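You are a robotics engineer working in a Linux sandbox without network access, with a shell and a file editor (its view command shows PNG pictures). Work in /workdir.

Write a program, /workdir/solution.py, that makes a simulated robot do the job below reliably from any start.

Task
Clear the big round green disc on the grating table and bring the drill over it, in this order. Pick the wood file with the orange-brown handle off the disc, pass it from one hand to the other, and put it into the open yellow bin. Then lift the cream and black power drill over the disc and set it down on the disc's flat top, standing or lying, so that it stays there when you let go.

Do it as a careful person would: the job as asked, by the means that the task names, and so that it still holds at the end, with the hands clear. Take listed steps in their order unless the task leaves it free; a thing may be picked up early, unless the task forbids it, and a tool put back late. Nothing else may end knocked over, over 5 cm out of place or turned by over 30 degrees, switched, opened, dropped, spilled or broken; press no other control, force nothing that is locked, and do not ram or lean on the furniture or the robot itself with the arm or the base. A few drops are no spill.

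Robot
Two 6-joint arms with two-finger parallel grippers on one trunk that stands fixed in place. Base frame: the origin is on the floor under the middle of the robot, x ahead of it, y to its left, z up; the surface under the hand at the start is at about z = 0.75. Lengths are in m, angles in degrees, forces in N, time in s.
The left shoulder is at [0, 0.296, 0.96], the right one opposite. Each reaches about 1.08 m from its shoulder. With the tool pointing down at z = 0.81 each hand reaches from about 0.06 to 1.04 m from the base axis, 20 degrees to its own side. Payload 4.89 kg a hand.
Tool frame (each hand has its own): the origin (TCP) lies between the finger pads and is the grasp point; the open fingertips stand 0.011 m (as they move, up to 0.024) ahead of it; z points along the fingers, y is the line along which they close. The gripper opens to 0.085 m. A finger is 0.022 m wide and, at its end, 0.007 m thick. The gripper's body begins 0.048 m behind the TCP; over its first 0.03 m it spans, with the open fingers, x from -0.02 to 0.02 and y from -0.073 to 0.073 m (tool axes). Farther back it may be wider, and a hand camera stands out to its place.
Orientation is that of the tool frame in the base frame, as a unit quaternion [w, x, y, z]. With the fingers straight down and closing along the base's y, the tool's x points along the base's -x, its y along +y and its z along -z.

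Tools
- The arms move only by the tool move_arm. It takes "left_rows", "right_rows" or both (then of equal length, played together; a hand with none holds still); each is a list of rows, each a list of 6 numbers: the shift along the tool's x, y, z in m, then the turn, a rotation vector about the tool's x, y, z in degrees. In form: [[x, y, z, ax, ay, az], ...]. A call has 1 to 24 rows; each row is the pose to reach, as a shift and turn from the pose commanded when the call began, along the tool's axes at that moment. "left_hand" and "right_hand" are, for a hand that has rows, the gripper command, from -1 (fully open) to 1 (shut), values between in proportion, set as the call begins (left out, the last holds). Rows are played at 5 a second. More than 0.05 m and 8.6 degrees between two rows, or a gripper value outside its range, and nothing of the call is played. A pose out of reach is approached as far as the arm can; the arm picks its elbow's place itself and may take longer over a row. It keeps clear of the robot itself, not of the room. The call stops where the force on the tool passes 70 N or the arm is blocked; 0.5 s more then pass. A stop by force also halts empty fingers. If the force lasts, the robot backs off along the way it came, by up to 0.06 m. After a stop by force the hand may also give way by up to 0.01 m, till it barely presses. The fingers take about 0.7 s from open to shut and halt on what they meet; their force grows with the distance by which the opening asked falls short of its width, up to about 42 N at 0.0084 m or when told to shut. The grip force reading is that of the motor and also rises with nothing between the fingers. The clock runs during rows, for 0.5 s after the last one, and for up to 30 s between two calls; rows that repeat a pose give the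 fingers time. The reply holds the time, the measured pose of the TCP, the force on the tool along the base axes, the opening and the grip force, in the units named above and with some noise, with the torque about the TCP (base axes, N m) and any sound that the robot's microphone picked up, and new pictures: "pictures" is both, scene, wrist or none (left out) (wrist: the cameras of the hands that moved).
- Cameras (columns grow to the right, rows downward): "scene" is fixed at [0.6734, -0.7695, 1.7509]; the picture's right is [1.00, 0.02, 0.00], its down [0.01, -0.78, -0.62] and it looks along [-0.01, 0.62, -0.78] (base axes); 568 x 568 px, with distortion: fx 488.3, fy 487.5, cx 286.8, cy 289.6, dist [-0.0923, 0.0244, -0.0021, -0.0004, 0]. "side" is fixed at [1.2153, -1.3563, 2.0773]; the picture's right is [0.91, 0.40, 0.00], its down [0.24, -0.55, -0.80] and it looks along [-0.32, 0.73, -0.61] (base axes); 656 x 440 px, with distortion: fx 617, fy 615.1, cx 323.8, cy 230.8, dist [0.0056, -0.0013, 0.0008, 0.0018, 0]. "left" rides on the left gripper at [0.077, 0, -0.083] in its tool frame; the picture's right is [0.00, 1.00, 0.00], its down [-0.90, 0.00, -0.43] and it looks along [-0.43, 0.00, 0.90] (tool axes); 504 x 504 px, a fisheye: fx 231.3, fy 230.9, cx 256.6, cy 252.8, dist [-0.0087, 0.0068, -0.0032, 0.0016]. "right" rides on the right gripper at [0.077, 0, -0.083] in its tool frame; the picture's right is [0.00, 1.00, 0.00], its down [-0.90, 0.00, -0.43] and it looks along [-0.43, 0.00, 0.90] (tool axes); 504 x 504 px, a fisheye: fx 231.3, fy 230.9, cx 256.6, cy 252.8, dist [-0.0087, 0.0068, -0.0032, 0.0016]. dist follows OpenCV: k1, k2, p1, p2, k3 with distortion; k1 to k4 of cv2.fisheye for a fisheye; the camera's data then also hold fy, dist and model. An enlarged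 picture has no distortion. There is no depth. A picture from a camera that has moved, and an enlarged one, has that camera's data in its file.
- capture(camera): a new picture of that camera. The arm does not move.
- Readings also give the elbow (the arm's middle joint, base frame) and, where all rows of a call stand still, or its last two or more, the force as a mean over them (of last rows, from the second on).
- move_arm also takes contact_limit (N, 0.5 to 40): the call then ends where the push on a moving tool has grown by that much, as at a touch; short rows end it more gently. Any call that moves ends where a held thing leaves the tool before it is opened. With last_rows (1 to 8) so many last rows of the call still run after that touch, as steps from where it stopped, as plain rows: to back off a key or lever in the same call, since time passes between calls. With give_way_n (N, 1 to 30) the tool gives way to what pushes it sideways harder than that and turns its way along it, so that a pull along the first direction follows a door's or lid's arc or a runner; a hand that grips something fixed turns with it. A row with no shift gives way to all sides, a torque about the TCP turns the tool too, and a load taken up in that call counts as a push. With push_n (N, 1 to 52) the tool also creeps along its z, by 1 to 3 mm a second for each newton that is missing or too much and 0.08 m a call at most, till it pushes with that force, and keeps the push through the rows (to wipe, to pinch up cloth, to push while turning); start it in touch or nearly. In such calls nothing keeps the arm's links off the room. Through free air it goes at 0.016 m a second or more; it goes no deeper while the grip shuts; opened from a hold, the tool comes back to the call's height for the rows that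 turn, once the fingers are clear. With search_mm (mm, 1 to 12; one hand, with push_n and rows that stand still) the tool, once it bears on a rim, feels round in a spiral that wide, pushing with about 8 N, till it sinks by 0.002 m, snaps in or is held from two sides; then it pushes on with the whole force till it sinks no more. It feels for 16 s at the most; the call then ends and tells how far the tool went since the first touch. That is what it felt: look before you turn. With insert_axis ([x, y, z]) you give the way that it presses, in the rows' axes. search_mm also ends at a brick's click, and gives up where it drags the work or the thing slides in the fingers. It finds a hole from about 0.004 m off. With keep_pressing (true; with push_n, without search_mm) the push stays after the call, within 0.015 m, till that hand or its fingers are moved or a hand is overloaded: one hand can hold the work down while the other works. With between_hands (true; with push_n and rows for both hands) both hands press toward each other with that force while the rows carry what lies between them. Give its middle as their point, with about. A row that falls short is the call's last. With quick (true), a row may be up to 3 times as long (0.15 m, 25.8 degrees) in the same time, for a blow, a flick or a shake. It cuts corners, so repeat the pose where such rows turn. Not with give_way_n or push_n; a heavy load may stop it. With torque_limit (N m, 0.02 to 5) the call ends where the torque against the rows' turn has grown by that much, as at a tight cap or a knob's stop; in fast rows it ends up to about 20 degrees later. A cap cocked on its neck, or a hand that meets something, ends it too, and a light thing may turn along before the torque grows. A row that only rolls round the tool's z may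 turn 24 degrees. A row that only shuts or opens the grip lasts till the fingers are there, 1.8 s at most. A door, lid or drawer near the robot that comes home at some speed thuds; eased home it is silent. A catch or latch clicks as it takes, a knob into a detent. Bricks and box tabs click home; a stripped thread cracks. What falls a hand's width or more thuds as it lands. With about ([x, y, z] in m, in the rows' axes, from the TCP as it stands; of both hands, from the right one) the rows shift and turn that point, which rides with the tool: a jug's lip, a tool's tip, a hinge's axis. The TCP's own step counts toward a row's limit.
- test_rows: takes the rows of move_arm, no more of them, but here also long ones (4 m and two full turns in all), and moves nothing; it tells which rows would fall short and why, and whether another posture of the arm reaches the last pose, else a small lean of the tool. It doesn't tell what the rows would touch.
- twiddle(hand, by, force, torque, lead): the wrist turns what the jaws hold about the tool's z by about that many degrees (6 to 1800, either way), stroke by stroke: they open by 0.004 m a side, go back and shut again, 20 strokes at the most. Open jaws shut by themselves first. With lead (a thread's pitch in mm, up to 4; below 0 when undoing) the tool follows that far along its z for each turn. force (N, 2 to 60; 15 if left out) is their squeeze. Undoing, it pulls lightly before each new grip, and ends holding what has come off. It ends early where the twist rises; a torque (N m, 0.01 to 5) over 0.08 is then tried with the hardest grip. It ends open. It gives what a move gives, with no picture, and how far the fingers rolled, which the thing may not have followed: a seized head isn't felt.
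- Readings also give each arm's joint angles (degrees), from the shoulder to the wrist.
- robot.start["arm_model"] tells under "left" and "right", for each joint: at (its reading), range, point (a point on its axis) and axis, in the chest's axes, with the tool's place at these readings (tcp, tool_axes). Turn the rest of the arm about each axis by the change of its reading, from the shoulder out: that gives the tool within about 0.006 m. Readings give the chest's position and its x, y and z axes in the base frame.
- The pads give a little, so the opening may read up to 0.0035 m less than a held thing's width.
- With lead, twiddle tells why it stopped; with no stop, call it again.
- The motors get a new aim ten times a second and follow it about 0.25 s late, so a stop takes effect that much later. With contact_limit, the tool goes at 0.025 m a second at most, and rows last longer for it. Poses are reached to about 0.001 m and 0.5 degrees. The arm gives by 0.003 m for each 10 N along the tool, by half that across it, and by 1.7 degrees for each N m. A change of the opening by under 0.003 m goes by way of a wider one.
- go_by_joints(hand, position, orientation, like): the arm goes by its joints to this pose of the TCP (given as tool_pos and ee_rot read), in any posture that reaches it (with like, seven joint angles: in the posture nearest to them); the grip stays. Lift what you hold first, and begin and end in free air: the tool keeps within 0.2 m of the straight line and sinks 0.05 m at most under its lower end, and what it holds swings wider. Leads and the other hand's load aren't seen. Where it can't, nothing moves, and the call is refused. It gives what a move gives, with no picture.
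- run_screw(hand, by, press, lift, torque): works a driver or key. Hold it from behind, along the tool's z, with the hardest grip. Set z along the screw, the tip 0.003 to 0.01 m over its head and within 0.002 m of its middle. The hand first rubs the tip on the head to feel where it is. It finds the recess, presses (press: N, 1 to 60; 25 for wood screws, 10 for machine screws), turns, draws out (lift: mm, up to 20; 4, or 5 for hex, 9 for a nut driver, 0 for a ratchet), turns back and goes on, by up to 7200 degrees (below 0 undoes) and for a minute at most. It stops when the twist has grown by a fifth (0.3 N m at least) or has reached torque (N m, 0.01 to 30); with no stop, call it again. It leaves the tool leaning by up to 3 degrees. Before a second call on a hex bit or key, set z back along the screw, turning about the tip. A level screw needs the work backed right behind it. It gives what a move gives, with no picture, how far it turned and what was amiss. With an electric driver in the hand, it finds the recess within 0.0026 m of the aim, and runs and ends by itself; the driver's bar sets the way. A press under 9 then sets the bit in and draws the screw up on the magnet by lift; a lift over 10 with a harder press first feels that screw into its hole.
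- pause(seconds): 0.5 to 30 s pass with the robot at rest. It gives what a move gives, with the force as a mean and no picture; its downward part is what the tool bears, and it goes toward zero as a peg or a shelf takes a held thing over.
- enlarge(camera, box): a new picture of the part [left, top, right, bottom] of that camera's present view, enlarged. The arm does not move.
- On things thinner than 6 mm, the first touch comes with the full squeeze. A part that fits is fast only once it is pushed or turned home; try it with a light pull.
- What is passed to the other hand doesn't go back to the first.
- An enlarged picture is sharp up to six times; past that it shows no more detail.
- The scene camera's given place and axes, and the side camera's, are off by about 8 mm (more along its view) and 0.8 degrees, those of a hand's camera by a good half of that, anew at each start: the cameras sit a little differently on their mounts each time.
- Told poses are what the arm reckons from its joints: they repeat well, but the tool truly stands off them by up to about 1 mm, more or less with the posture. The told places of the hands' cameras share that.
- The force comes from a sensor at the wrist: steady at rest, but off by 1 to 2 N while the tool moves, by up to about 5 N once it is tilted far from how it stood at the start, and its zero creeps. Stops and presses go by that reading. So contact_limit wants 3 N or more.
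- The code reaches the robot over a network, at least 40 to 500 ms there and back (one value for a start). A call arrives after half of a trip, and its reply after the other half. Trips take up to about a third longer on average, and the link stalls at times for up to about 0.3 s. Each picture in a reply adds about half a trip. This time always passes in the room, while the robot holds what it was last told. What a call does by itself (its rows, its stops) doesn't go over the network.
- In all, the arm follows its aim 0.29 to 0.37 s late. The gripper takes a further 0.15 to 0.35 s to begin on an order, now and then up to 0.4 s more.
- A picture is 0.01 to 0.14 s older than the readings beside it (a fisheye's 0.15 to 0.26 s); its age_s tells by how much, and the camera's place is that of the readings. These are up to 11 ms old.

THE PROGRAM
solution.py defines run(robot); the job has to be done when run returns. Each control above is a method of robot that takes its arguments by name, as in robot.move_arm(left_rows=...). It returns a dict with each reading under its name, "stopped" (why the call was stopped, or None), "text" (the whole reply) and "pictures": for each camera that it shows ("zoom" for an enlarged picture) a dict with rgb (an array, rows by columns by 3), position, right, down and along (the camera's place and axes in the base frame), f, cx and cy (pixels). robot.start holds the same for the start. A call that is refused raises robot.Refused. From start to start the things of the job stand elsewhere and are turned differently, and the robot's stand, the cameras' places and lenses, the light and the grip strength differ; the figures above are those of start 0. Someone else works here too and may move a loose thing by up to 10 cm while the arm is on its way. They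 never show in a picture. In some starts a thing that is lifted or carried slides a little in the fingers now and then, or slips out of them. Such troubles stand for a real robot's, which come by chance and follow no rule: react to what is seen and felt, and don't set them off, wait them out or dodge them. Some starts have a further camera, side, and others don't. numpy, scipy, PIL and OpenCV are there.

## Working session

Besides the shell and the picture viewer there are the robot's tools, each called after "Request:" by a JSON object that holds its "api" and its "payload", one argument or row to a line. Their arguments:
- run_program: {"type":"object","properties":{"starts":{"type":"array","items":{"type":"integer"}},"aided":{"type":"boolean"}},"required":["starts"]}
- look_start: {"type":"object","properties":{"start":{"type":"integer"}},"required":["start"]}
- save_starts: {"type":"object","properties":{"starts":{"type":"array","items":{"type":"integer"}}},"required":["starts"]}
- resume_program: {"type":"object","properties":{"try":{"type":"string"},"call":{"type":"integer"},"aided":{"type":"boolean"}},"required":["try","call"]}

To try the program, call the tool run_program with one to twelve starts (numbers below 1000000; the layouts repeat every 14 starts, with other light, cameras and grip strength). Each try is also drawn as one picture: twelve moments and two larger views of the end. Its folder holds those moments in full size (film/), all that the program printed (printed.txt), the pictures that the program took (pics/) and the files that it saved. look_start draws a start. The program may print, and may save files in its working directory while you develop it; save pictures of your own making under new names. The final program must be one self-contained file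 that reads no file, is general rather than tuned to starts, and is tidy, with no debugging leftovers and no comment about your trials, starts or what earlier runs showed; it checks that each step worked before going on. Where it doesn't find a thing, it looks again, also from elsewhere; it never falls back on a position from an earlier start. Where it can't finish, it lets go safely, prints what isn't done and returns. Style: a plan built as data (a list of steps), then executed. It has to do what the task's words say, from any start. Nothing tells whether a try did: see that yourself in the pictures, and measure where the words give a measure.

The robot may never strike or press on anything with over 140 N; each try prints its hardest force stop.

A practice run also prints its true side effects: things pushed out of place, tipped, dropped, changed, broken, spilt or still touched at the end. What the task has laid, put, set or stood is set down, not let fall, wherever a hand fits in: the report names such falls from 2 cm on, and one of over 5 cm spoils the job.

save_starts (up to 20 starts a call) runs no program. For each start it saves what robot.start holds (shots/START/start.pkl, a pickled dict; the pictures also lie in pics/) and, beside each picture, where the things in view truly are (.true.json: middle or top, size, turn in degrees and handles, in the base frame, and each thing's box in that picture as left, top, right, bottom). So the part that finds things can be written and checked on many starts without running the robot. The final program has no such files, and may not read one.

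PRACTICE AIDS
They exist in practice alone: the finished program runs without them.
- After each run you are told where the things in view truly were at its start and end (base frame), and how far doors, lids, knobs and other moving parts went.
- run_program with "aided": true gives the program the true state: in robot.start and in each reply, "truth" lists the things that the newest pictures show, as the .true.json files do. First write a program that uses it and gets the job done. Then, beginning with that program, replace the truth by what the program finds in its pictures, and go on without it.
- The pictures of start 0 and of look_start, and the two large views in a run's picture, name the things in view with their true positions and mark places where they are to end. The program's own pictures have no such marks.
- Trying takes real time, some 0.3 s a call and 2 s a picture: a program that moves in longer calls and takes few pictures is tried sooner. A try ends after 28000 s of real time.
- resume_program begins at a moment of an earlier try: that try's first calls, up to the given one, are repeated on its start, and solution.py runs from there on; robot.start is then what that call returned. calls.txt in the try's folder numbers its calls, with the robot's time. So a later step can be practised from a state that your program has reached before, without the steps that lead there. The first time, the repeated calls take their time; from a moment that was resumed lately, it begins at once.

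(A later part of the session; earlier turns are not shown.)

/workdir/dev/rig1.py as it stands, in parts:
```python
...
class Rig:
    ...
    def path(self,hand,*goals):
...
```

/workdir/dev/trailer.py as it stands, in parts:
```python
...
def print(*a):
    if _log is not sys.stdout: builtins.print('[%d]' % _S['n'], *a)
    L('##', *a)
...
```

View /workdir/dev/m1.png

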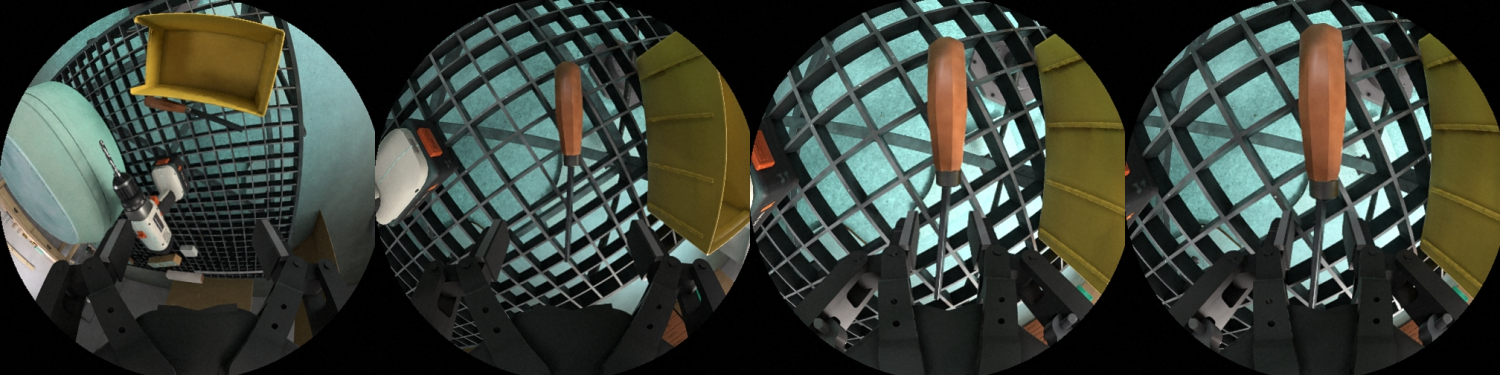

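Request:
{"api": "run_program", "payload": {
  "starts": [253,254,255,256,257,258,259,260,261,262,263,264]
}}

```text
start 253: the program ran to its end; ended at 235 s after 99 calls; force stops 0; side effects: none; picture: runs/036_start253/film.png
truly, at the start (base frame, m): wood file middle [0.716, -0.386, 1.012], turned 123.0 degrees; parts bin middle [0.644, 0.217, 0.812], turned -179.0 degrees; power drill middle [0.938, 0.058, 0.888], turned 180.0 degrees; green disc top top [0.764, -0.406, 0.997], turned 0.0 degrees
truly, at the end (base frame, m): wood file middle [0.642, 0.216, 0.763], turned -118.0 degrees; parts bin middle [0.644, 0.216, 0.812], turned -179.0 degrees; power drill middle [0.793, -0.456, 1.136], turned 135.0 degrees; green disc top top [0.764, -0.406, 0.997], turned 0.0 degrees; drill chuck middle [0.704, -0.368, 1.195], turned to -0.0 degrees (shut 0.0, open 360.0); drill torque collar middle [0.731, -0.395, 1.195], turned to 240.0 degrees (shut 0.0, open 240.0); drill speed switch middle [0.781, -0.444, 1.229], slid to 0.0 (shut 0.0, open 0.012); drill trigger middle [0.77, -0.434, 1.145], slid to -0.0 (shut 0.0, open 0.009); drill direction switch middle [0.782, -0.452, 1.163], slid to 0.005 (shut -0.005, open 0.005); battery release button middle [0.737, -0.401, 1.034], turned to -0.0 degrees (shut 0.0, open 12.0); drill battery middle [0.78, -0.443, 1.023], turned 135.0 degrees
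truly, parts that move: drill chuck turns from 0 (shut) to 360 (open) degrees: 0 at the start, 0 to 0 on the way, -0 at the end; drill torque collar turns from 0 (shut) to 240 (open) degrees: 240 at the start, 240 to 240 on the way, 240 at the end; drill speed switch slides from 0 (shut) to 12 (open) mm: 0 at the start, 0 to 0 on the way, 0 at the end; drill trigger slides from 0 (shut) to 9 (open) mm: -0 at the start, -0 to -0 on the way, -0 at the end; drill direction switch slides from -5 (shut) to 5 (open) mm: 5 at the start, 5 to 5 on the way, 5 at the end; battery release button turns from 0 (shut) to 12 (open) degrees: -0 at the start, -0 to -0 on the way, -0 at the end
Setback in 'put the file into the bin': the file slipped out of the left hand
Done: the file is in the bin and the drill is on the disc.

start 254: the program ran to its end; ended at 231 s after 103 calls; force stops 0; side effects: none; picture: runs/036_start254/film.png
truly, at the start (base frame, m): wood file middle [0.575, -0.309, 1.012], turned 70.0 degrees; parts bin middle [0.578, 0.063, 0.812], turned 64.0 degrees; power drill middle [0.888, 0.058, 0.888], turned 180.0 degrees; green disc top top [0.714, -0.406, 0.997], turned 0.0 degrees
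truly, at the end (base frame, m): wood file middle [0.58, 0.072, 0.767], turned 121.0 degrees; parts bin middle [0.578, 0.063, 0.812], turned 64.0 degrees; power drill middle [0.73, -0.433, 1.136], turned 135.0 degrees; green disc top top [0.714, -0.406, 0.997], turned 0.0 degrees; drill chuck middle [0.642, -0.345, 1.195], turned to 0.0 degrees (shut 0.0, open 360.0); drill torque collar middle [0.668, -0.372, 1.195], turned to 240.0 degrees (shut 0.0, open 240.0); drill speed switch middle [0.718, -0.422, 1.229], slid to -0.0 (shut 0.0, open 0.012); drill trigger middle [0.707, -0.411, 1.145], slid to -0.0 (shut 0.0, open 0.009); battery release button middle [0.675, -0.378, 1.034], turned to -0.0 degrees (shut 0.0, open 12.0); drill battery middle [0.717, -0.421, 1.023], turned 135.0 degrees
truly, parts that move: drill chuck turns from 0 (shut) to 360 (open) degrees: 0 at the start, 0 to 0 on the way, 0 at the end; drill torque collar turns from 0 (shut) to 240 (open) degrees: 240 at the start, 240 to 240 on the way, 240 at the end; drill speed switch slides from 0 (shut) to 12 (open) mm: 0 at the start, 0 to 0 on the way, -0 at the end; drill trigger slides from 0 (shut) to 9 (open) mm: -0 at the start, -0 to -0 on the way, -0 at the end; drill direction switch slides from -5 (shut) to 5 (open) mm: 5 at the start, 5 to 5 on the way, 5 at the end; battery release button turns from 0 (shut) to 12 (open) degrees: -0 at the start, -0 to -0 on the way, -0 at the end
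Done: the file is in the bin and the drill is on the disc.

start 255: the program ran to its end; ended at 271 s after 102 calls; force stops 0; side effects: none; picture: runs/036_start255/film.png
truly, at the start (base frame, m): wood file middle [0.625, -0.285, 1.012], turned 75.0 degrees; parts bin middle [0.845, 0.272, 0.812], turned 111.0 degrees; power drill middle [0.888, 0.058, 0.888], turned 180.0 degrees; green disc top top [0.714, -0.406, 0.997], turned 0.0 degrees
truly, at the end (base frame, m): wood file middle [0.842, 0.271, 0.767], turned -131.0 degrees; parts bin middle [0.845, 0.272, 0.812], turned 111.0 degrees; power drill middle [0.738, -0.427, 1.136], turned 135.0 degrees; green disc top top [0.714, -0.406, 0.997], turned 0.0 degrees; drill chuck middle [0.65, -0.339, 1.195], turned to -0.0 degrees (shut 0.0, open 360.0); drill torque collar middle [0.677, -0.366, 1.195], turned to 240.0 degrees (shut 0.0, open 240.0); drill speed switch middle [0.727, -0.416, 1.229], slid to 0.0 (shut 0.0, open 0.012); drill trigger middle [0.716, -0.405, 1.145], slid to -0.0 (shut 0.0, open 0.009); drill direction switch middle [0.727, -0.424, 1.163], slid to 0.005 (shut -0.005, open 0.005); battery release button middle [0.683, -0.372, 1.034], turned to -0.0 degrees (shut 0.0, open 12.0); drill battery middle [0.725, -0.415, 1.023], turned 135.0 degrees
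truly, parts that move: drill chuck turns from 0 (shut) to 360 (open) degrees: 0 at the start, 0 to 0 on the way, -0 at the end; drill torque collar turns from 0 (shut) to 240 (open) degrees: 240 at the start, 240 to 240 on the way, 240 at the end; drill speed switch slides from 0 (shut) to 12 (open) mm: 0 at the start, 0 to 0 on the way, 0 at the end; drill trigger slides from 0 (shut) to 9 (open) mm: -0 at the start, -0 to -0 on the way, -0 at the end; drill direction switch slides from -5 (shut) to 5 (open) mm: 5 at the start, 5 to 5 on the way, 5 at the end; battery release button turns from 0 (shut) to 12 (open) degrees: -0 at the start, -0 to -0 on the way, -0 at the end
Done: the file is in the bin and the drill is on the disc.

start 256: the program ran to its end; ended at 232 s after 101 calls; force stops 0; side effects: none; picture: runs/036_start256/film.png
truly, at the start (base frame, m): wood file middle [0.638, -0.351, 1.012], turned 172.0 degrees; parts bin middle [0.564, 0.249, 0.812], turned -175.0 degrees; power drill middle [0.888, 0.058, 0.888], turned 180.0 degrees; green disc top top [0.714, -0.406, 0.997], turned 0.0 degrees; round green disc middle [0.715, -0.406, 0.888], turned 0.0 degrees
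truly, at the end (base frame, m): wood file middle [0.563, 0.246, 0.767], turned -111.0 degrees; parts bin middle [0.564, 0.249, 0.812], turned -175.0 degrees; power drill middle [0.726, -0.437, 1.136], turned 135.0 degrees; green disc top top [0.714, -0.406, 0.997], turned 0.0 degrees; drill chuck middle [0.638, -0.349, 1.195], turned to -0.0 degrees (shut 0.0, open 360.0); drill torque collar middle [0.665, -0.376, 1.195], turned to 240.0 degrees (shut 0.0, open 240.0); drill speed switch middle [0.715, -0.426, 1.229], slid to 0.0 (shut 0.0, open 0.012); drill trigger middle [0.704, -0.415, 1.145], slid to -0.0 (shut 0.0, open 0.009); drill direction switch middle [0.716, -0.433, 1.163], slid to 0.005 (shut -0.005, open 0.005); battery release button middle [0.671, -0.382, 1.034], turned to -0.0 degrees (shut 0.0, open 12.0); drill battery middle [0.714, -0.424, 1.023], turned 135.0 degrees
truly, parts that move: drill chuck turns from 0 (shut) to 360 (open) degrees: 0 at the start, 0 to 0 on the way, -0 at the end; drill torque collar turns from 0 (shut) to 240 (open) degrees: 240 at the start, 240 to 240 on the way, 240 at the end; drill speed switch slides from 0 (shut) to 12 (open) mm: 0 at the start, 0 to 0 on the way, 0 at the end; drill trigger slides from 0 (shut) to 9 (open) mm: -0 at the start, -0 to -0 on the way, -0 at the end; drill direction switch slides from -5 (shut) to 5 (open) mm: 5 at the start, 5 to 5 on the way, 5 at the end; battery release button turns from 0 (shut) to 12 (open) degrees: -0 at the start, -0 to -0 on the way, -0 at the end
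Done: the file is in the bin and the drill is on the disc.

start 257: the program ran to its end; ended at 339 s after 129 calls; force stops 0; side effects: none; picture: runs/036_start257/film.png
truly, at the start (base frame, m): wood file middle [0.701, -0.372, 1.012], turned 141.0 degrees; parts bin middle [0.738, 0.128, 0.812], turned -16.0 degrees; power drill middle [0.938, 0.108, 0.888], turned 180.0 degrees; green disc top top [0.764, -0.356, 0.997], turned 0.0 degrees
truly, at the end (base frame, m): wood file middle [0.736, 0.13, 0.766], turned 46.0 degrees; parts bin middle [0.738, 0.128, 0.812], turned -16.0 degrees; power drill middle [0.781, -0.375, 1.136], turned 149.0 degrees; green disc top top [0.764, -0.356, 0.997], turned 0.0 degrees; drill chuck middle [0.674, -0.31, 1.195], turned to 0.0 degrees (shut 0.0, open 360.0); drill torque collar middle [0.707, -0.33, 1.195], turned to 240.0 degrees (shut 0.0, open 240.0); drill speed switch middle [0.767, -0.366, 1.229], slid to 0.0 (shut 0.0, open 0.012); drill trigger middle [0.754, -0.358, 1.145], slid to -0.0 (shut 0.0, open 0.009); drill direction switch middle [0.77, -0.374, 1.163], slid to 0.005 (shut -0.005, open 0.005); battery release button middle [0.714, -0.335, 1.034], turned to -0.0 degrees (shut 0.0, open 12.0); drill battery middle [0.766, -0.365, 1.023], turned 149.0 degrees
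truly, parts that move: drill chuck turns from 0 (shut) to 360 (open) degrees: 0 at the start, 0 to 0 on the way, 0 at the end; drill torque collar turns from 0 (shut) to 240 (open) degrees: 240 at the start, 240 to 240 on the way, 240 at the end; drill speed switch slides from 0 (shut) to 12 (open) mm: 0 at the start, 0 to 0 on the way, 0 at the end; drill trigger slides from 0 (shut) to 9 (open) mm: -0 at the start, -0 to -0 on the way, -0 at the end; drill direction switch slides from -5 (shut) to 5 (open) mm: 5 at the start, 5 to 5 on the way, 5 at the end; battery release button turns from 0 (shut) to 12 (open) degrees: -0 at the start, -0 to -0 on the way, -0 at the end
Done: the file is in the bin and the drill is on the disc.

start 258: the program ran to its end; ended at 266 s after 111 calls; force stops 0; side effects: none; picture: runs/036_start258/film.png
truly, at the start (base frame, m): wood file middle [0.814, -0.579, 1.012], turned -97.0 degrees; parts bin middle [0.744, 0.23, 0.812], turned 159.0 degrees; power drill middle [0.938, 0.008, 0.888], turned 180.0 degrees; green disc top top [0.764, -0.456, 0.997], turned 0.0 degrees; drill chuck middle [0.813, 0.008, 0.948], turned to 0.0 degrees (shut 0.0, open 360.0)
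truly, at the end (base frame, m): wood file middle [0.737, 0.228, 0.767], turned -84.0 degrees; parts bin middle [0.742, 0.231, 0.812], turned 160.0 degrees; power drill middle [0.774, -0.48, 1.136], turned 135.0 degrees; green disc top top [0.764, -0.456, 0.997], turned 0.0 degrees; drill chuck middle [0.686, -0.392, 1.195], turned to 0.0 degrees (shut 0.0, open 360.0); drill torque collar middle [0.713, -0.418, 1.195], turned to 240.0 degrees (shut 0.0, open 240.0); drill speed switch middle [0.763, -0.469, 1.229], slid to 0.0 (shut 0.0, open 0.012); drill trigger middle [0.752, -0.458, 1.145], slid to -0.0 (shut 0.0, open 0.009); battery release button middle [0.719, -0.425, 1.034], turned to -0.0 degrees (shut 0.0, open 12.0); drill battery middle [0.762, -0.467, 1.023], turned 135.0 degrees
truly, parts that move: drill chuck turns from 0 (shut) to 360 (open) degrees: 0 at the start, 0 to 0 on the way, 0 at the end; drill torque collar turns from 0 (shut) to 240 (open) degrees: 240 at the start, 240 to 240 on the way, 240 at the end; drill speed switch slides from 0 (shut) to 12 (open) mm: 0 at the start, 0 to 0 on the way, 0 at the end; battery release button turns from 0 (shut) to 12 (open) degrees: -0 at the start, -0 to -0 on the way, -0 at the end; drill trigger slides from 0 (shut) to 9 (open) mm: -0 at the start, -0 to -0 on the way, -0 at the end; drill direction switch slides from -5 (shut) to 5 (open) mm: 5 at the start, 5 to 5 on the way, 5 at the end
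Setback in 'pick up the file': the right hand missed the file
Done: the file is in the bin and the drill is on the disc.

start 259: the program ran to its end; ended at 254 s after 100 calls; force stops 0; side effects: none; picture: runs/036_start259/film.png
truly, at the start (base frame, m): wood file middle [0.85, -0.334, 1.012], turned 83.0 degrees; parts bin middle [0.69, 0.39, 0.812], turned -120.0 degrees; power drill middle [0.938, 0.108, 0.888], turned 180.0 degrees; green disc top top [0.764, -0.356, 0.997], turned 0.0 degrees; drill chuck middle [0.813, 0.108, 0.948], turned to 0.0 degrees (shut 0.0, open 360.0)
truly, at the end (base frame, m): wood file middle [0.694, 0.389, 0.768], turned -4.0 degrees; parts bin middle [0.69, 0.39, 0.812], turned -120.0 degrees; power drill middle [0.774, -0.38, 1.136], turned 135.0 degrees; green disc top top [0.764, -0.356, 0.997], turned 0.0 degrees; drill chuck middle [0.686, -0.293, 1.195], turned to -0.0 degrees (shut 0.0, open 360.0); drill torque collar middle [0.712, -0.319, 1.195], turned to 240.0 degrees (shut 0.0, open 240.0); drill speed switch middle [0.763, -0.369, 1.229], slid to 0.0 (shut 0.0, open 0.012); drill direction switch middle [0.763, -0.377, 1.163], slid to 0.005 (shut -0.005, open 0.005); drill trigger middle [0.752, -0.358, 1.145], slid to -0.0 (shut 0.0, open 0.009); battery release button middle [0.719, -0.326, 1.034], turned to -0.0 degrees (shut 0.0, open 12.0); drill battery middle [0.761, -0.368, 1.023], turned 135.0 degrees
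truly, parts that move: drill chuck turns from 0 (shut) to 360 (open) degrees: 0 at the start, 0 to 0 on the way, -0 at the end; drill torque collar turns from 0 (shut) to 240 (open) degrees: 240 at the start, 240 to 240 on the way, 240 at the end; drill speed switch slides from 0 (shut) to 12 (open) mm: 0 at the start, 0 to 0 on the way, 0 at the end; drill trigger slides from 0 (shut) to 9 (open) mm: -0 at the start, -0 to -0 on the way, -0 at the end; drill direction switch slides from -5 (shut) to 5 (open) mm: 5 at the start, 5 to 5 on the way, 5 at the end; battery release button turns from 0 (shut) to 12 (open) degrees: -0 at the start, -0 to -0 on the way, -0 at the end
Done: the file is in the bin and the drill is on the disc.

start 260: the program ran to its end; ended at 218 s after 102 calls; force stops 0; side effects: none; picture: runs/036_start260/film.png
truly, at the start (base frame, m): wood file middle [0.836, -0.489, 1.012], turned -159.0 degrees; parts bin middle [0.805, 0.214, 0.812], turned 120.0 degrees; power drill middle [0.938, 0.008, 0.888], turned 180.0 degrees; green disc top top [0.764, -0.456, 0.997], turned 0.0 degrees
truly, at the end (base frame, m): wood file middle [0.808, 0.21, 0.767], turned -115.0 degrees; parts bin middle [0.807, 0.212, 0.812], turned 124.0 degrees; power drill middle [0.771, -0.47, 1.136], turned 135.0 degrees; green disc top top [0.764, -0.456, 0.997], turned 0.0 degrees; drill chuck middle [0.683, -0.382, 1.195], turned to -0.0 degrees (shut 0.0, open 360.0); drill torque collar middle [0.71, -0.409, 1.195], turned to 240.0 degrees (shut 0.0, open 240.0); drill speed switch middle [0.76, -0.459, 1.229], slid to 0.0 (shut 0.0, open 0.012); drill direction switch middle [0.76, -0.467, 1.163], slid to 0.005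 (shut -0.005, open 0.005); battery release button middle [0.716, -0.415, 1.034], turned to -0.0 degrees (shut 0.0, open 12.0); drill battery middle [0.758, -0.457, 1.023], turned 135.0 degrees
truly, parts that move: drill chuck turns from 0 (shut) to 360 (open) degrees: 0 at the start, 0 to 0 on the way, -0 at the end; drill torque collar turns from 0 (shut) to 240 (open) degrees: 240 at the start, 240 to 240 on the way, 240 at the end; drill speed switch slides from 0 (shut) to 12 (open) mm: 0 at the start, 0 to 0 on the way, 0 at the end; drill trigger slides from 0 (shut) to 9 (open) mm: -0 at the start, -0 to -0 on the way, -0 at the end; battery release button turns from 0 (shut) to 12 (open) degrees: -0 at the start, -0 to -0 on the way, -0 at the end; drill direction switch slides from -5 (shut) to 5 (open) mm: 5 at the start, 5 to 5 on the way, 5 at the end
Done: the file is in the bin and the drill is on the disc.

start 261: the program ran to its end; ended at 330 s after 136 calls; force stops 0; side effects: none; picture: runs/036_start261/film.png
truly, at the start (base frame, m): wood file middle [0.799, -0.48, 1.012], turned -3.0 degrees; parts bin middle [0.569, 0.338, 0.812], turned -86.0 degrees; power drill middle [0.888, 0.058, 0.888], turned 180.0 degrees; green disc top top [0.714, -0.406, 0.997], turned 0.0 degrees
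truly, at the end (base frame, m): wood file middle [0.571, 0.35, 0.766], turned 31.0 degrees; parts bin middle [0.571, 0.35, 0.812], turned -88.0 degrees; power drill middle [0.697, -0.41, 1.136], turned 134.0 degrees; green disc top top [0.714, -0.406, 0.997], turned 0.0 degrees; drill chuck middle [0.61, -0.32, 1.195], turned to -0.0 degrees (shut 0.0, open 360.0); drill torque collar middle [0.636, -0.347, 1.195], turned to 240.0 degrees (shut 0.0, open 240.0); drill speed switch middle [0.685, -0.398, 1.229], slid to 0.0 (shut 0.0, open 0.012); drill trigger middle [0.675, -0.387, 1.145], slid to -0.0 (shut 0.0, open 0.009); battery release button middle [0.642, -0.354, 1.034], turned to -0.0 degrees (shut 0.0, open 12.0); drill battery middle [0.684, -0.397, 1.023], turned 134.0 degrees
truly, parts that move: drill chuck turns from 0 (shut) to 360 (open) degrees: 0 at the start, 0 to 0 on the way, -0 at the end; drill torque collar turns from 0 (shut) to 240 (open) degrees: 240 at the start, 240 to 240 on the way, 240 at the end; drill speed switch slides from 0 (shut) to 12 (open) mm: 0 at the start, 0 to 0 on the way, 0 at the end; drill trigger slides from 0 (shut) to 9 (open) mm: -0 at the start, -0 to -0 on the way, -0 at the end; drill direction switch slides from -5 (shut) to 5 (open) mm: 5 at the start, 5 to 5 on the way, 5 at the end; battery release button turns from 0 (shut) to 12 (open) degrees: -0 at the start, -0 to -0 on the way, -0 at the end
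Setback in 'pick up the file': the right hand missed the file
Setback in 'put the file into the bin': the file slipped out of the left hand
Done: the file is in the bin and the drill is on the disc.

start 262: the program ran to its end; ended at 231 s after 100 calls; force stops 0; side effects: none; picture: runs/036_start262/film.png
truly, at the start (base frame, m): wood file middle [0.614, -0.538, 1.011], turned -156.0 degrees; parts bin middle [0.519, 0.191, 0.812], turned -133.0 degrees; power drill middle [0.888, 0.058, 0.888], turned 180.0 degrees; green disc top top [0.714, -0.406, 0.997], turned 0.0 degrees
truly, at the end (base frame, m): wood file middle [0.525, 0.19, 0.766], turned -70.0 degrees; parts bin middle [0.519, 0.191, 0.812], turned -133.0 degrees; power drill middle [0.724, -0.433, 1.136], turned 135.0 degrees; green disc top top [0.714, -0.406, 0.997], turned 0.0 degrees; drill chuck middle [0.635, -0.345, 1.195], turned to -0.0 degrees (shut 0.0, open 360.0); drill torque collar middle [0.662, -0.371, 1.195], turned to 240.0 degrees (shut 0.0, open 240.0); drill speed switch middle [0.712, -0.421, 1.229], slid to 0.0 (shut 0.0, open 0.012); drill trigger middle [0.701, -0.411, 1.145], slid to -0.0 (shut 0.0, open 0.009); drill direction switch middle [0.713, -0.429, 1.163], slid to 0.005 (shut -0.005, open 0.005); battery release button middle [0.668, -0.378, 1.034], turned to -0.0 degrees (shut 0.0, open 12.0); drill battery middle [0.711, -0.42, 1.023], turned 135.0 degrees
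truly, parts that move: drill chuck turns from 0 (shut) to 360 (open) degrees: 0 at the start, 0 to 0 on the way, -0 at the end; drill torque collar turns from 0 (shut) to 240 (open) degrees: 240 at the start, 240 to 240 on the way, 240 at the end; drill speed switch slides from 0 (shut) to 12 (open) mm: 0 at the start, 0 to 0 on the way, 0 at the end; drill trigger slides from 0 (shut) to 9 (open) mm: -0 at the start, -0 to -0 on the way, -0 at the end; drill direction switch slides from -5 (shut) to 5 (open) mm: 5 at the start, 5 to 5 on the way, 5 at the end; battery release button turns from 0 (shut) to 12 (open) degrees: -0 at the start, -0 to -0 on the way, -0 at the end
Done: the file is in the bin and the drill is on the disc.

start 263: the program ran to its end; ended at 218 s after 100 calls; force stops 0; side effects: none; picture: runs/036_start263/film.png
truly, at the start (base frame, m): wood file middle [0.742, -0.276, 1.012], turned -137.0 degrees; parts bin middle [0.649, 0.353, 0.812], turned 105.0 degrees; power drill middle [0.888, 0.058, 0.888], turned 180.0 degrees; green disc top top [0.714, -0.406, 0.997], turned 0.0 degrees
truly, at the end (base frame, m): wood file middle [0.654, 0.348, 0.767], turned -133.0 degrees; parts bin middle [0.65, 0.353, 0.812], turned 105.0 degrees; power drill middle [0.727, -0.418, 1.136], turned 135.0 degrees; green disc top top [0.714, -0.406, 0.997], turned 0.0 degrees; drill chuck middle [0.638, -0.33, 1.195], turned to -0.0 degrees (shut 0.0, open 360.0); drill torque collar middle [0.665, -0.357, 1.195], turned to 240.0 degrees (shut 0.0, open 240.0); drill speed switch middle [0.715, -0.407, 1.229], slid to 0.0 (shut 0.0, open 0.012); drill direction switch middle [0.716, -0.415, 1.163], slid to 0.005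 (shut -0.005, open 0.005); drill trigger middle [0.704, -0.396, 1.145], slid to -0.0 (shut 0.0, open 0.009); battery release button middle [0.672, -0.363, 1.034], turned to -0.0 degrees (shut 0.0, open 12.0); drill battery middle [0.714, -0.406, 1.023], turned 135.0 degrees
truly, parts that move: drill chuck turns from 0 (shut) to 360 (open) degrees: 0 at the start, 0 to 0 on the way, -0 at the end; drill torque collar turns from 0 (shut) to 240 (open) degrees: 240 at the start, 240 to 240 on the way, 240 at the end; drill speed switch slides from 0 (shut) to 12 (open) mm: 0 at the start, 0 to 0 on the way, 0 at the end; drill trigger slides from 0 (shut) to 9 (open) mm: -0 at the start, -0 to -0 on the way, -0 at the end; drill direction switch slides from -5 (shut) to 5 (open) mm: 5 at the start, 5 to 5 on the way, 5 at the end; battery release button turns from 0 (shut) to 12 (open) degrees: -0 at the start, -0 to -0 on the way, -0 at the end
Done: the file is in the bin and the drill is on the disc.

start 264: the program ran to its end; ended at 261 s after 117 calls; force stops 0; side effects: none; picture: runs/036_start264/film.png
truly, at the start (base frame, m): wood file middle [0.657, -0.297, 1.012], turned 97.0 degrees; parts bin middle [0.652, 0.221, 0.812], turned -43.0 degrees; power drill middle [0.888, 0.058, 0.888], turned 180.0 degrees; green disc top top [0.714, -0.406, 0.997], turned 0.0 degrees
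truly, at the end (base frame, m): wood file middle [0.65, 0.222, 0.763], turned 77.0 degrees; parts bin middle [0.652, 0.222, 0.812], turned -43.0 degrees; power drill middle [0.728, -0.429, 1.136], turned 135.0 degrees; green disc top top [0.714, -0.406, 0.997], turned 0.0 degrees; drill chuck middle [0.639, -0.341, 1.195], turned to 0.0 degrees (shut 0.0, open 360.0); drill torque collar middle [0.666, -0.368, 1.195], turned to 240.0 degrees (shut 0.0, open 240.0); drill speed switch middle [0.717, -0.418, 1.229], slid to 0.0 (shut 0.0, open 0.012); drill trigger middle [0.706, -0.407, 1.145], slid to -0.0 (shut 0.0, open 0.009); drill direction switch middle [0.717, -0.426, 1.163], slid to 0.005 (shut -0.005, open 0.005); battery release button middle [0.673, -0.374, 1.034], turned to -0.0 degrees (shut 0.0, open 12.0); drill battery middle [0.715, -0.416, 1.023], turned 135.0 degrees
truly, parts that move: drill chuck turns from 0 (shut) to 360 (open) degrees: 0 at the start, 0 to 0 on the way, 0 at the end; drill torque collar turns from 0 (shut) to 240 (open) degrees: 240 at the start, 240 to 240 on the way, 240 at the end; drill speed switch slides from 0 (shut) to 12 (open) mm: 0 at the start, 0 to 0 on the way, 0 at the end; drill trigger slides from 0 (shut) to 9 (open) mm: -0 at the start, -0 to -0 on the way, -0 at the end; drill direction switch slides from -5 (shut) to 5 (open) mm: 5 at the start, 5 to 5 on the way, 5 at the end; battery release button turns from 0 (shut) to 12 (open) degrees: -0 at the start, -0 to -0 on the way, -0 at the end
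Setback in 'pick up the file': the file slipped out of the right hand
Setback in 'put the file into the bin': the file slipped out of the left hand
Done: the file is in the bin and the drill is on the disc.
```

```bash
cd /workdir; python3 - <<'E'
import cv2,numpy as np,glob
ims=[];ims2=[]
for s in range(253,265):
    f=sorted(glob.glob('runs/036_start%d/film/*.png'%s))[-1]; im=cv2.imread(f); h,w=im.shape[:2]; c=(w-h)//2
    im=cv2.resize(im[:,c:c+h],(250,250)); cv2.putText(im,str(s),(5,20),0,0.7,(0,255,255),2); ims.append(im)
cv2.imwrite('dev/m2.png',np.vstack([np.hstack(ims[i:i+6]) for i in range(0,12,6)]))
E
cmp solution.py dev/final_d.py && echo same; cat runs/035_*/printed.txt runs/036_*/printed.txt | sort | uniq -c; grep -l slipped runs/03[56]_*/printed.txt; grep -l missed runs/03[56]_*/printed.txt; grep -n "#" solution.py | grep -v -- "-----" | cut -c1-150
```

```text
same
     24 Done: the file is in the bin and the drill is on the disc.
      1 Setback in 'pass the file': the file slipped out of the right hand
      2 Setback in 'pick up the file': the file slipped out of the right hand
      1 Setback in 'pick up the file': the left hand missed the file
      3 Setback in 'pick up the file': the right hand missed the file
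      1 Setback in 'put the file into the bin': the bin is not where it was
      5 Setback in 'put the file into the bin': the file slipped out of the left hand
      1 Setback in 'put the file into the bin': there is no way to bring the file into the bin
runs/035_start246/printed.txt
runs/035_start247/printed.txt
runs/035_start252/printed.txt
runs/036_start253/printed.txt
runs/036_start261/printed.txt
runs/036_start264/printed.txt
runs/035_start246/printed.txt
runs/035_start252/printed.txt
runs/036_start258/printed.txt
runs/036_start261/printed.txt
457:# The file: x along the handle from its butt, z across the blade's flats. The blade dips a little.
472:# The bin: on its base, y from the low front lip to the back wall. The last box is its floor.
480:# After a fall, the file may also lean on something or lie across the bin.
485:# The drill: standing on its battery, x towards the bit. Switch, trigger and catch are red.
486:# It can also lie on either side, or be tipped forward over its toe onto the bit.
520:# Ways in which a thing may be off its expected pose: shifts along, then turns about, x, y and z.
523:# A fitted pose: how well the pictures agree (0 to 1), how much is in view, and the pixels that speak for it.
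567:    # In the bin, the blade shows as a streak that is darker or less yellow than its surroundings.
578:    # For each colour: what a pixel counts, and the match at which it speaks neither way.
713:# What a hand holds: the thing, its pose in the tool frame, and the opening when it was gripped.
769:    # Readings
810:    # Reach and clearance
906:    # Moving
1388:# The way into the bin: the file's slope, how far it is held back, and its height over the floor.
1391:# Where a lying file can be gripped: how far from its butt, the opening to come with, how far the
1392:# fingertips have to get past its axis, and the merit.
1398:# The taker's grips at the root of the blade, with their merits: on its flats, or on its edges.
1731:# A step is tried until it is done or has had so many setbacks. Only a needed one then ends the job.
```

View /workdir/dev/m2.png

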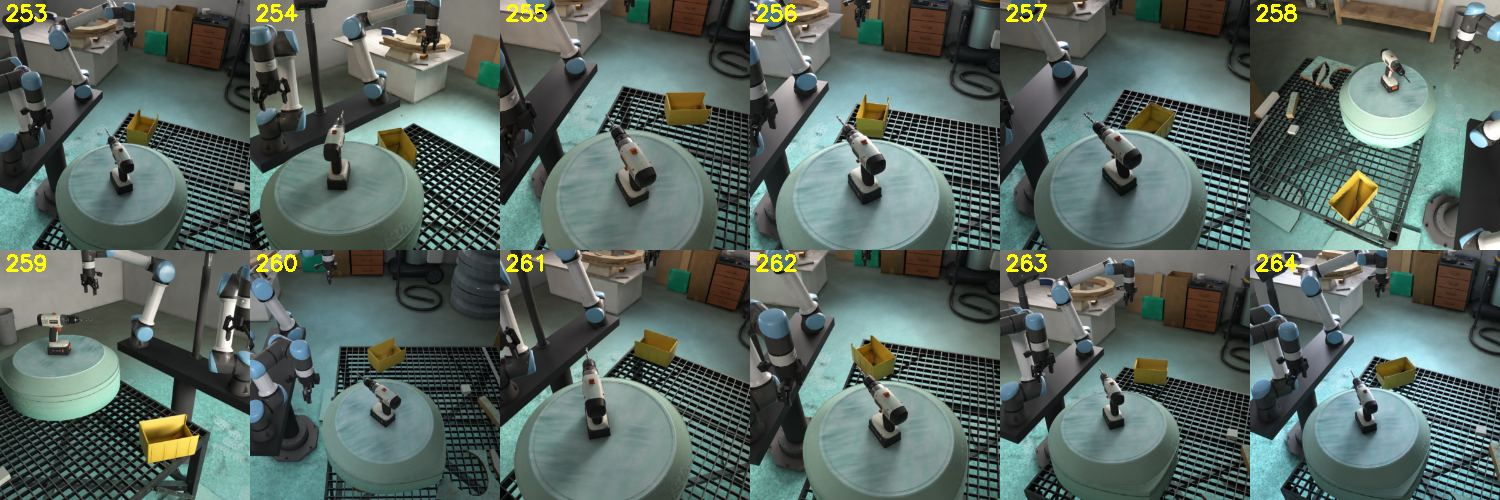

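```bash
cd /workdir; python3 - <<'E'
import cv2,numpy as np,glob,os
ims=[]
for r in ['035_start247','036_start253','036_start261','036_start264']:
    fs=sorted(glob.glob('runs/%s/pics/*.png'%r)); z=[i for i,f in enumerate(fs) if 'zoom' in f][-1]
    after=[os.path.basename(f)[:-4] for f in fs[z-1:]]; print(r,after)
    im=cv2.resize(cv2.imread(fs[z-1]),(375,375)); cv2.putText(im,r[-3:],(5,20),0,0.7,(0,255,255),2); ims.append(im)
cv2.imwrite('dev/m2.png',np.hstack(ims))
E
```

```text
035_start247 ['083_left', '085_zoom', '088_right', '094_left', '097_left', '101_left', '104_left', '107_left', '109_left', '112_left', '118_left', '119_left', '122_right', '125_right', '127_right', '136_left', '137_right', '142_right']
036_start253 ['090_left', '091_zoom', '093_left', '097_right', '099_right', '102_right', '111_left', '112_right', '119_right']
036_start261 ['102_left', '103_zoom', '106_right', '111_left', '115_left', '118_left', '121_left', '125_left', '127_left', '130_left', '135_left', '136_left', '140_right', '143_right', '145_right', '153_left', '154_right', '163_right']
036_start264 ['113_left', '114_zoom', '116_left', '121_right', '124_right', '126_right', '135_left', '136_right', '141_right']
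```

View /workdir/dev/m2.png

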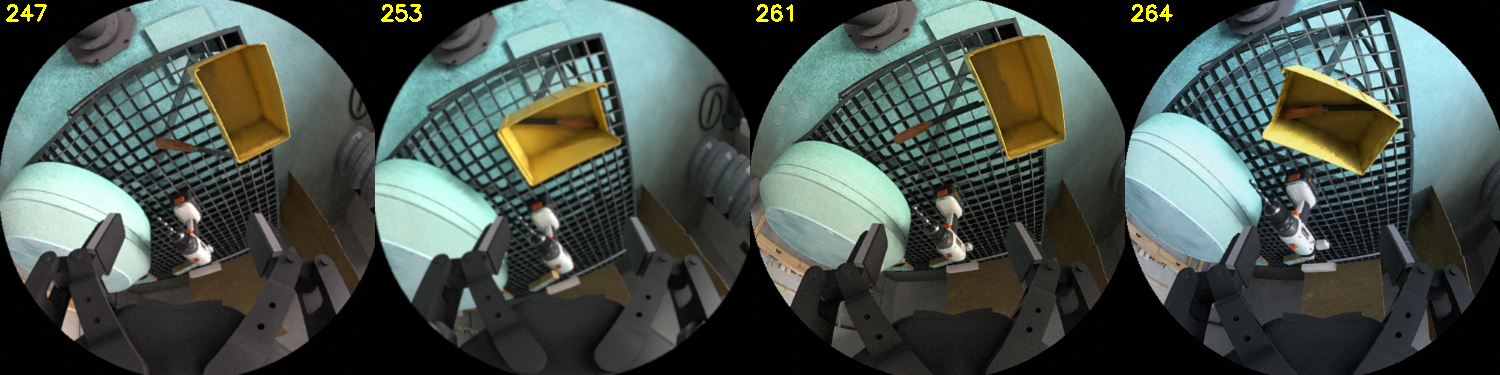

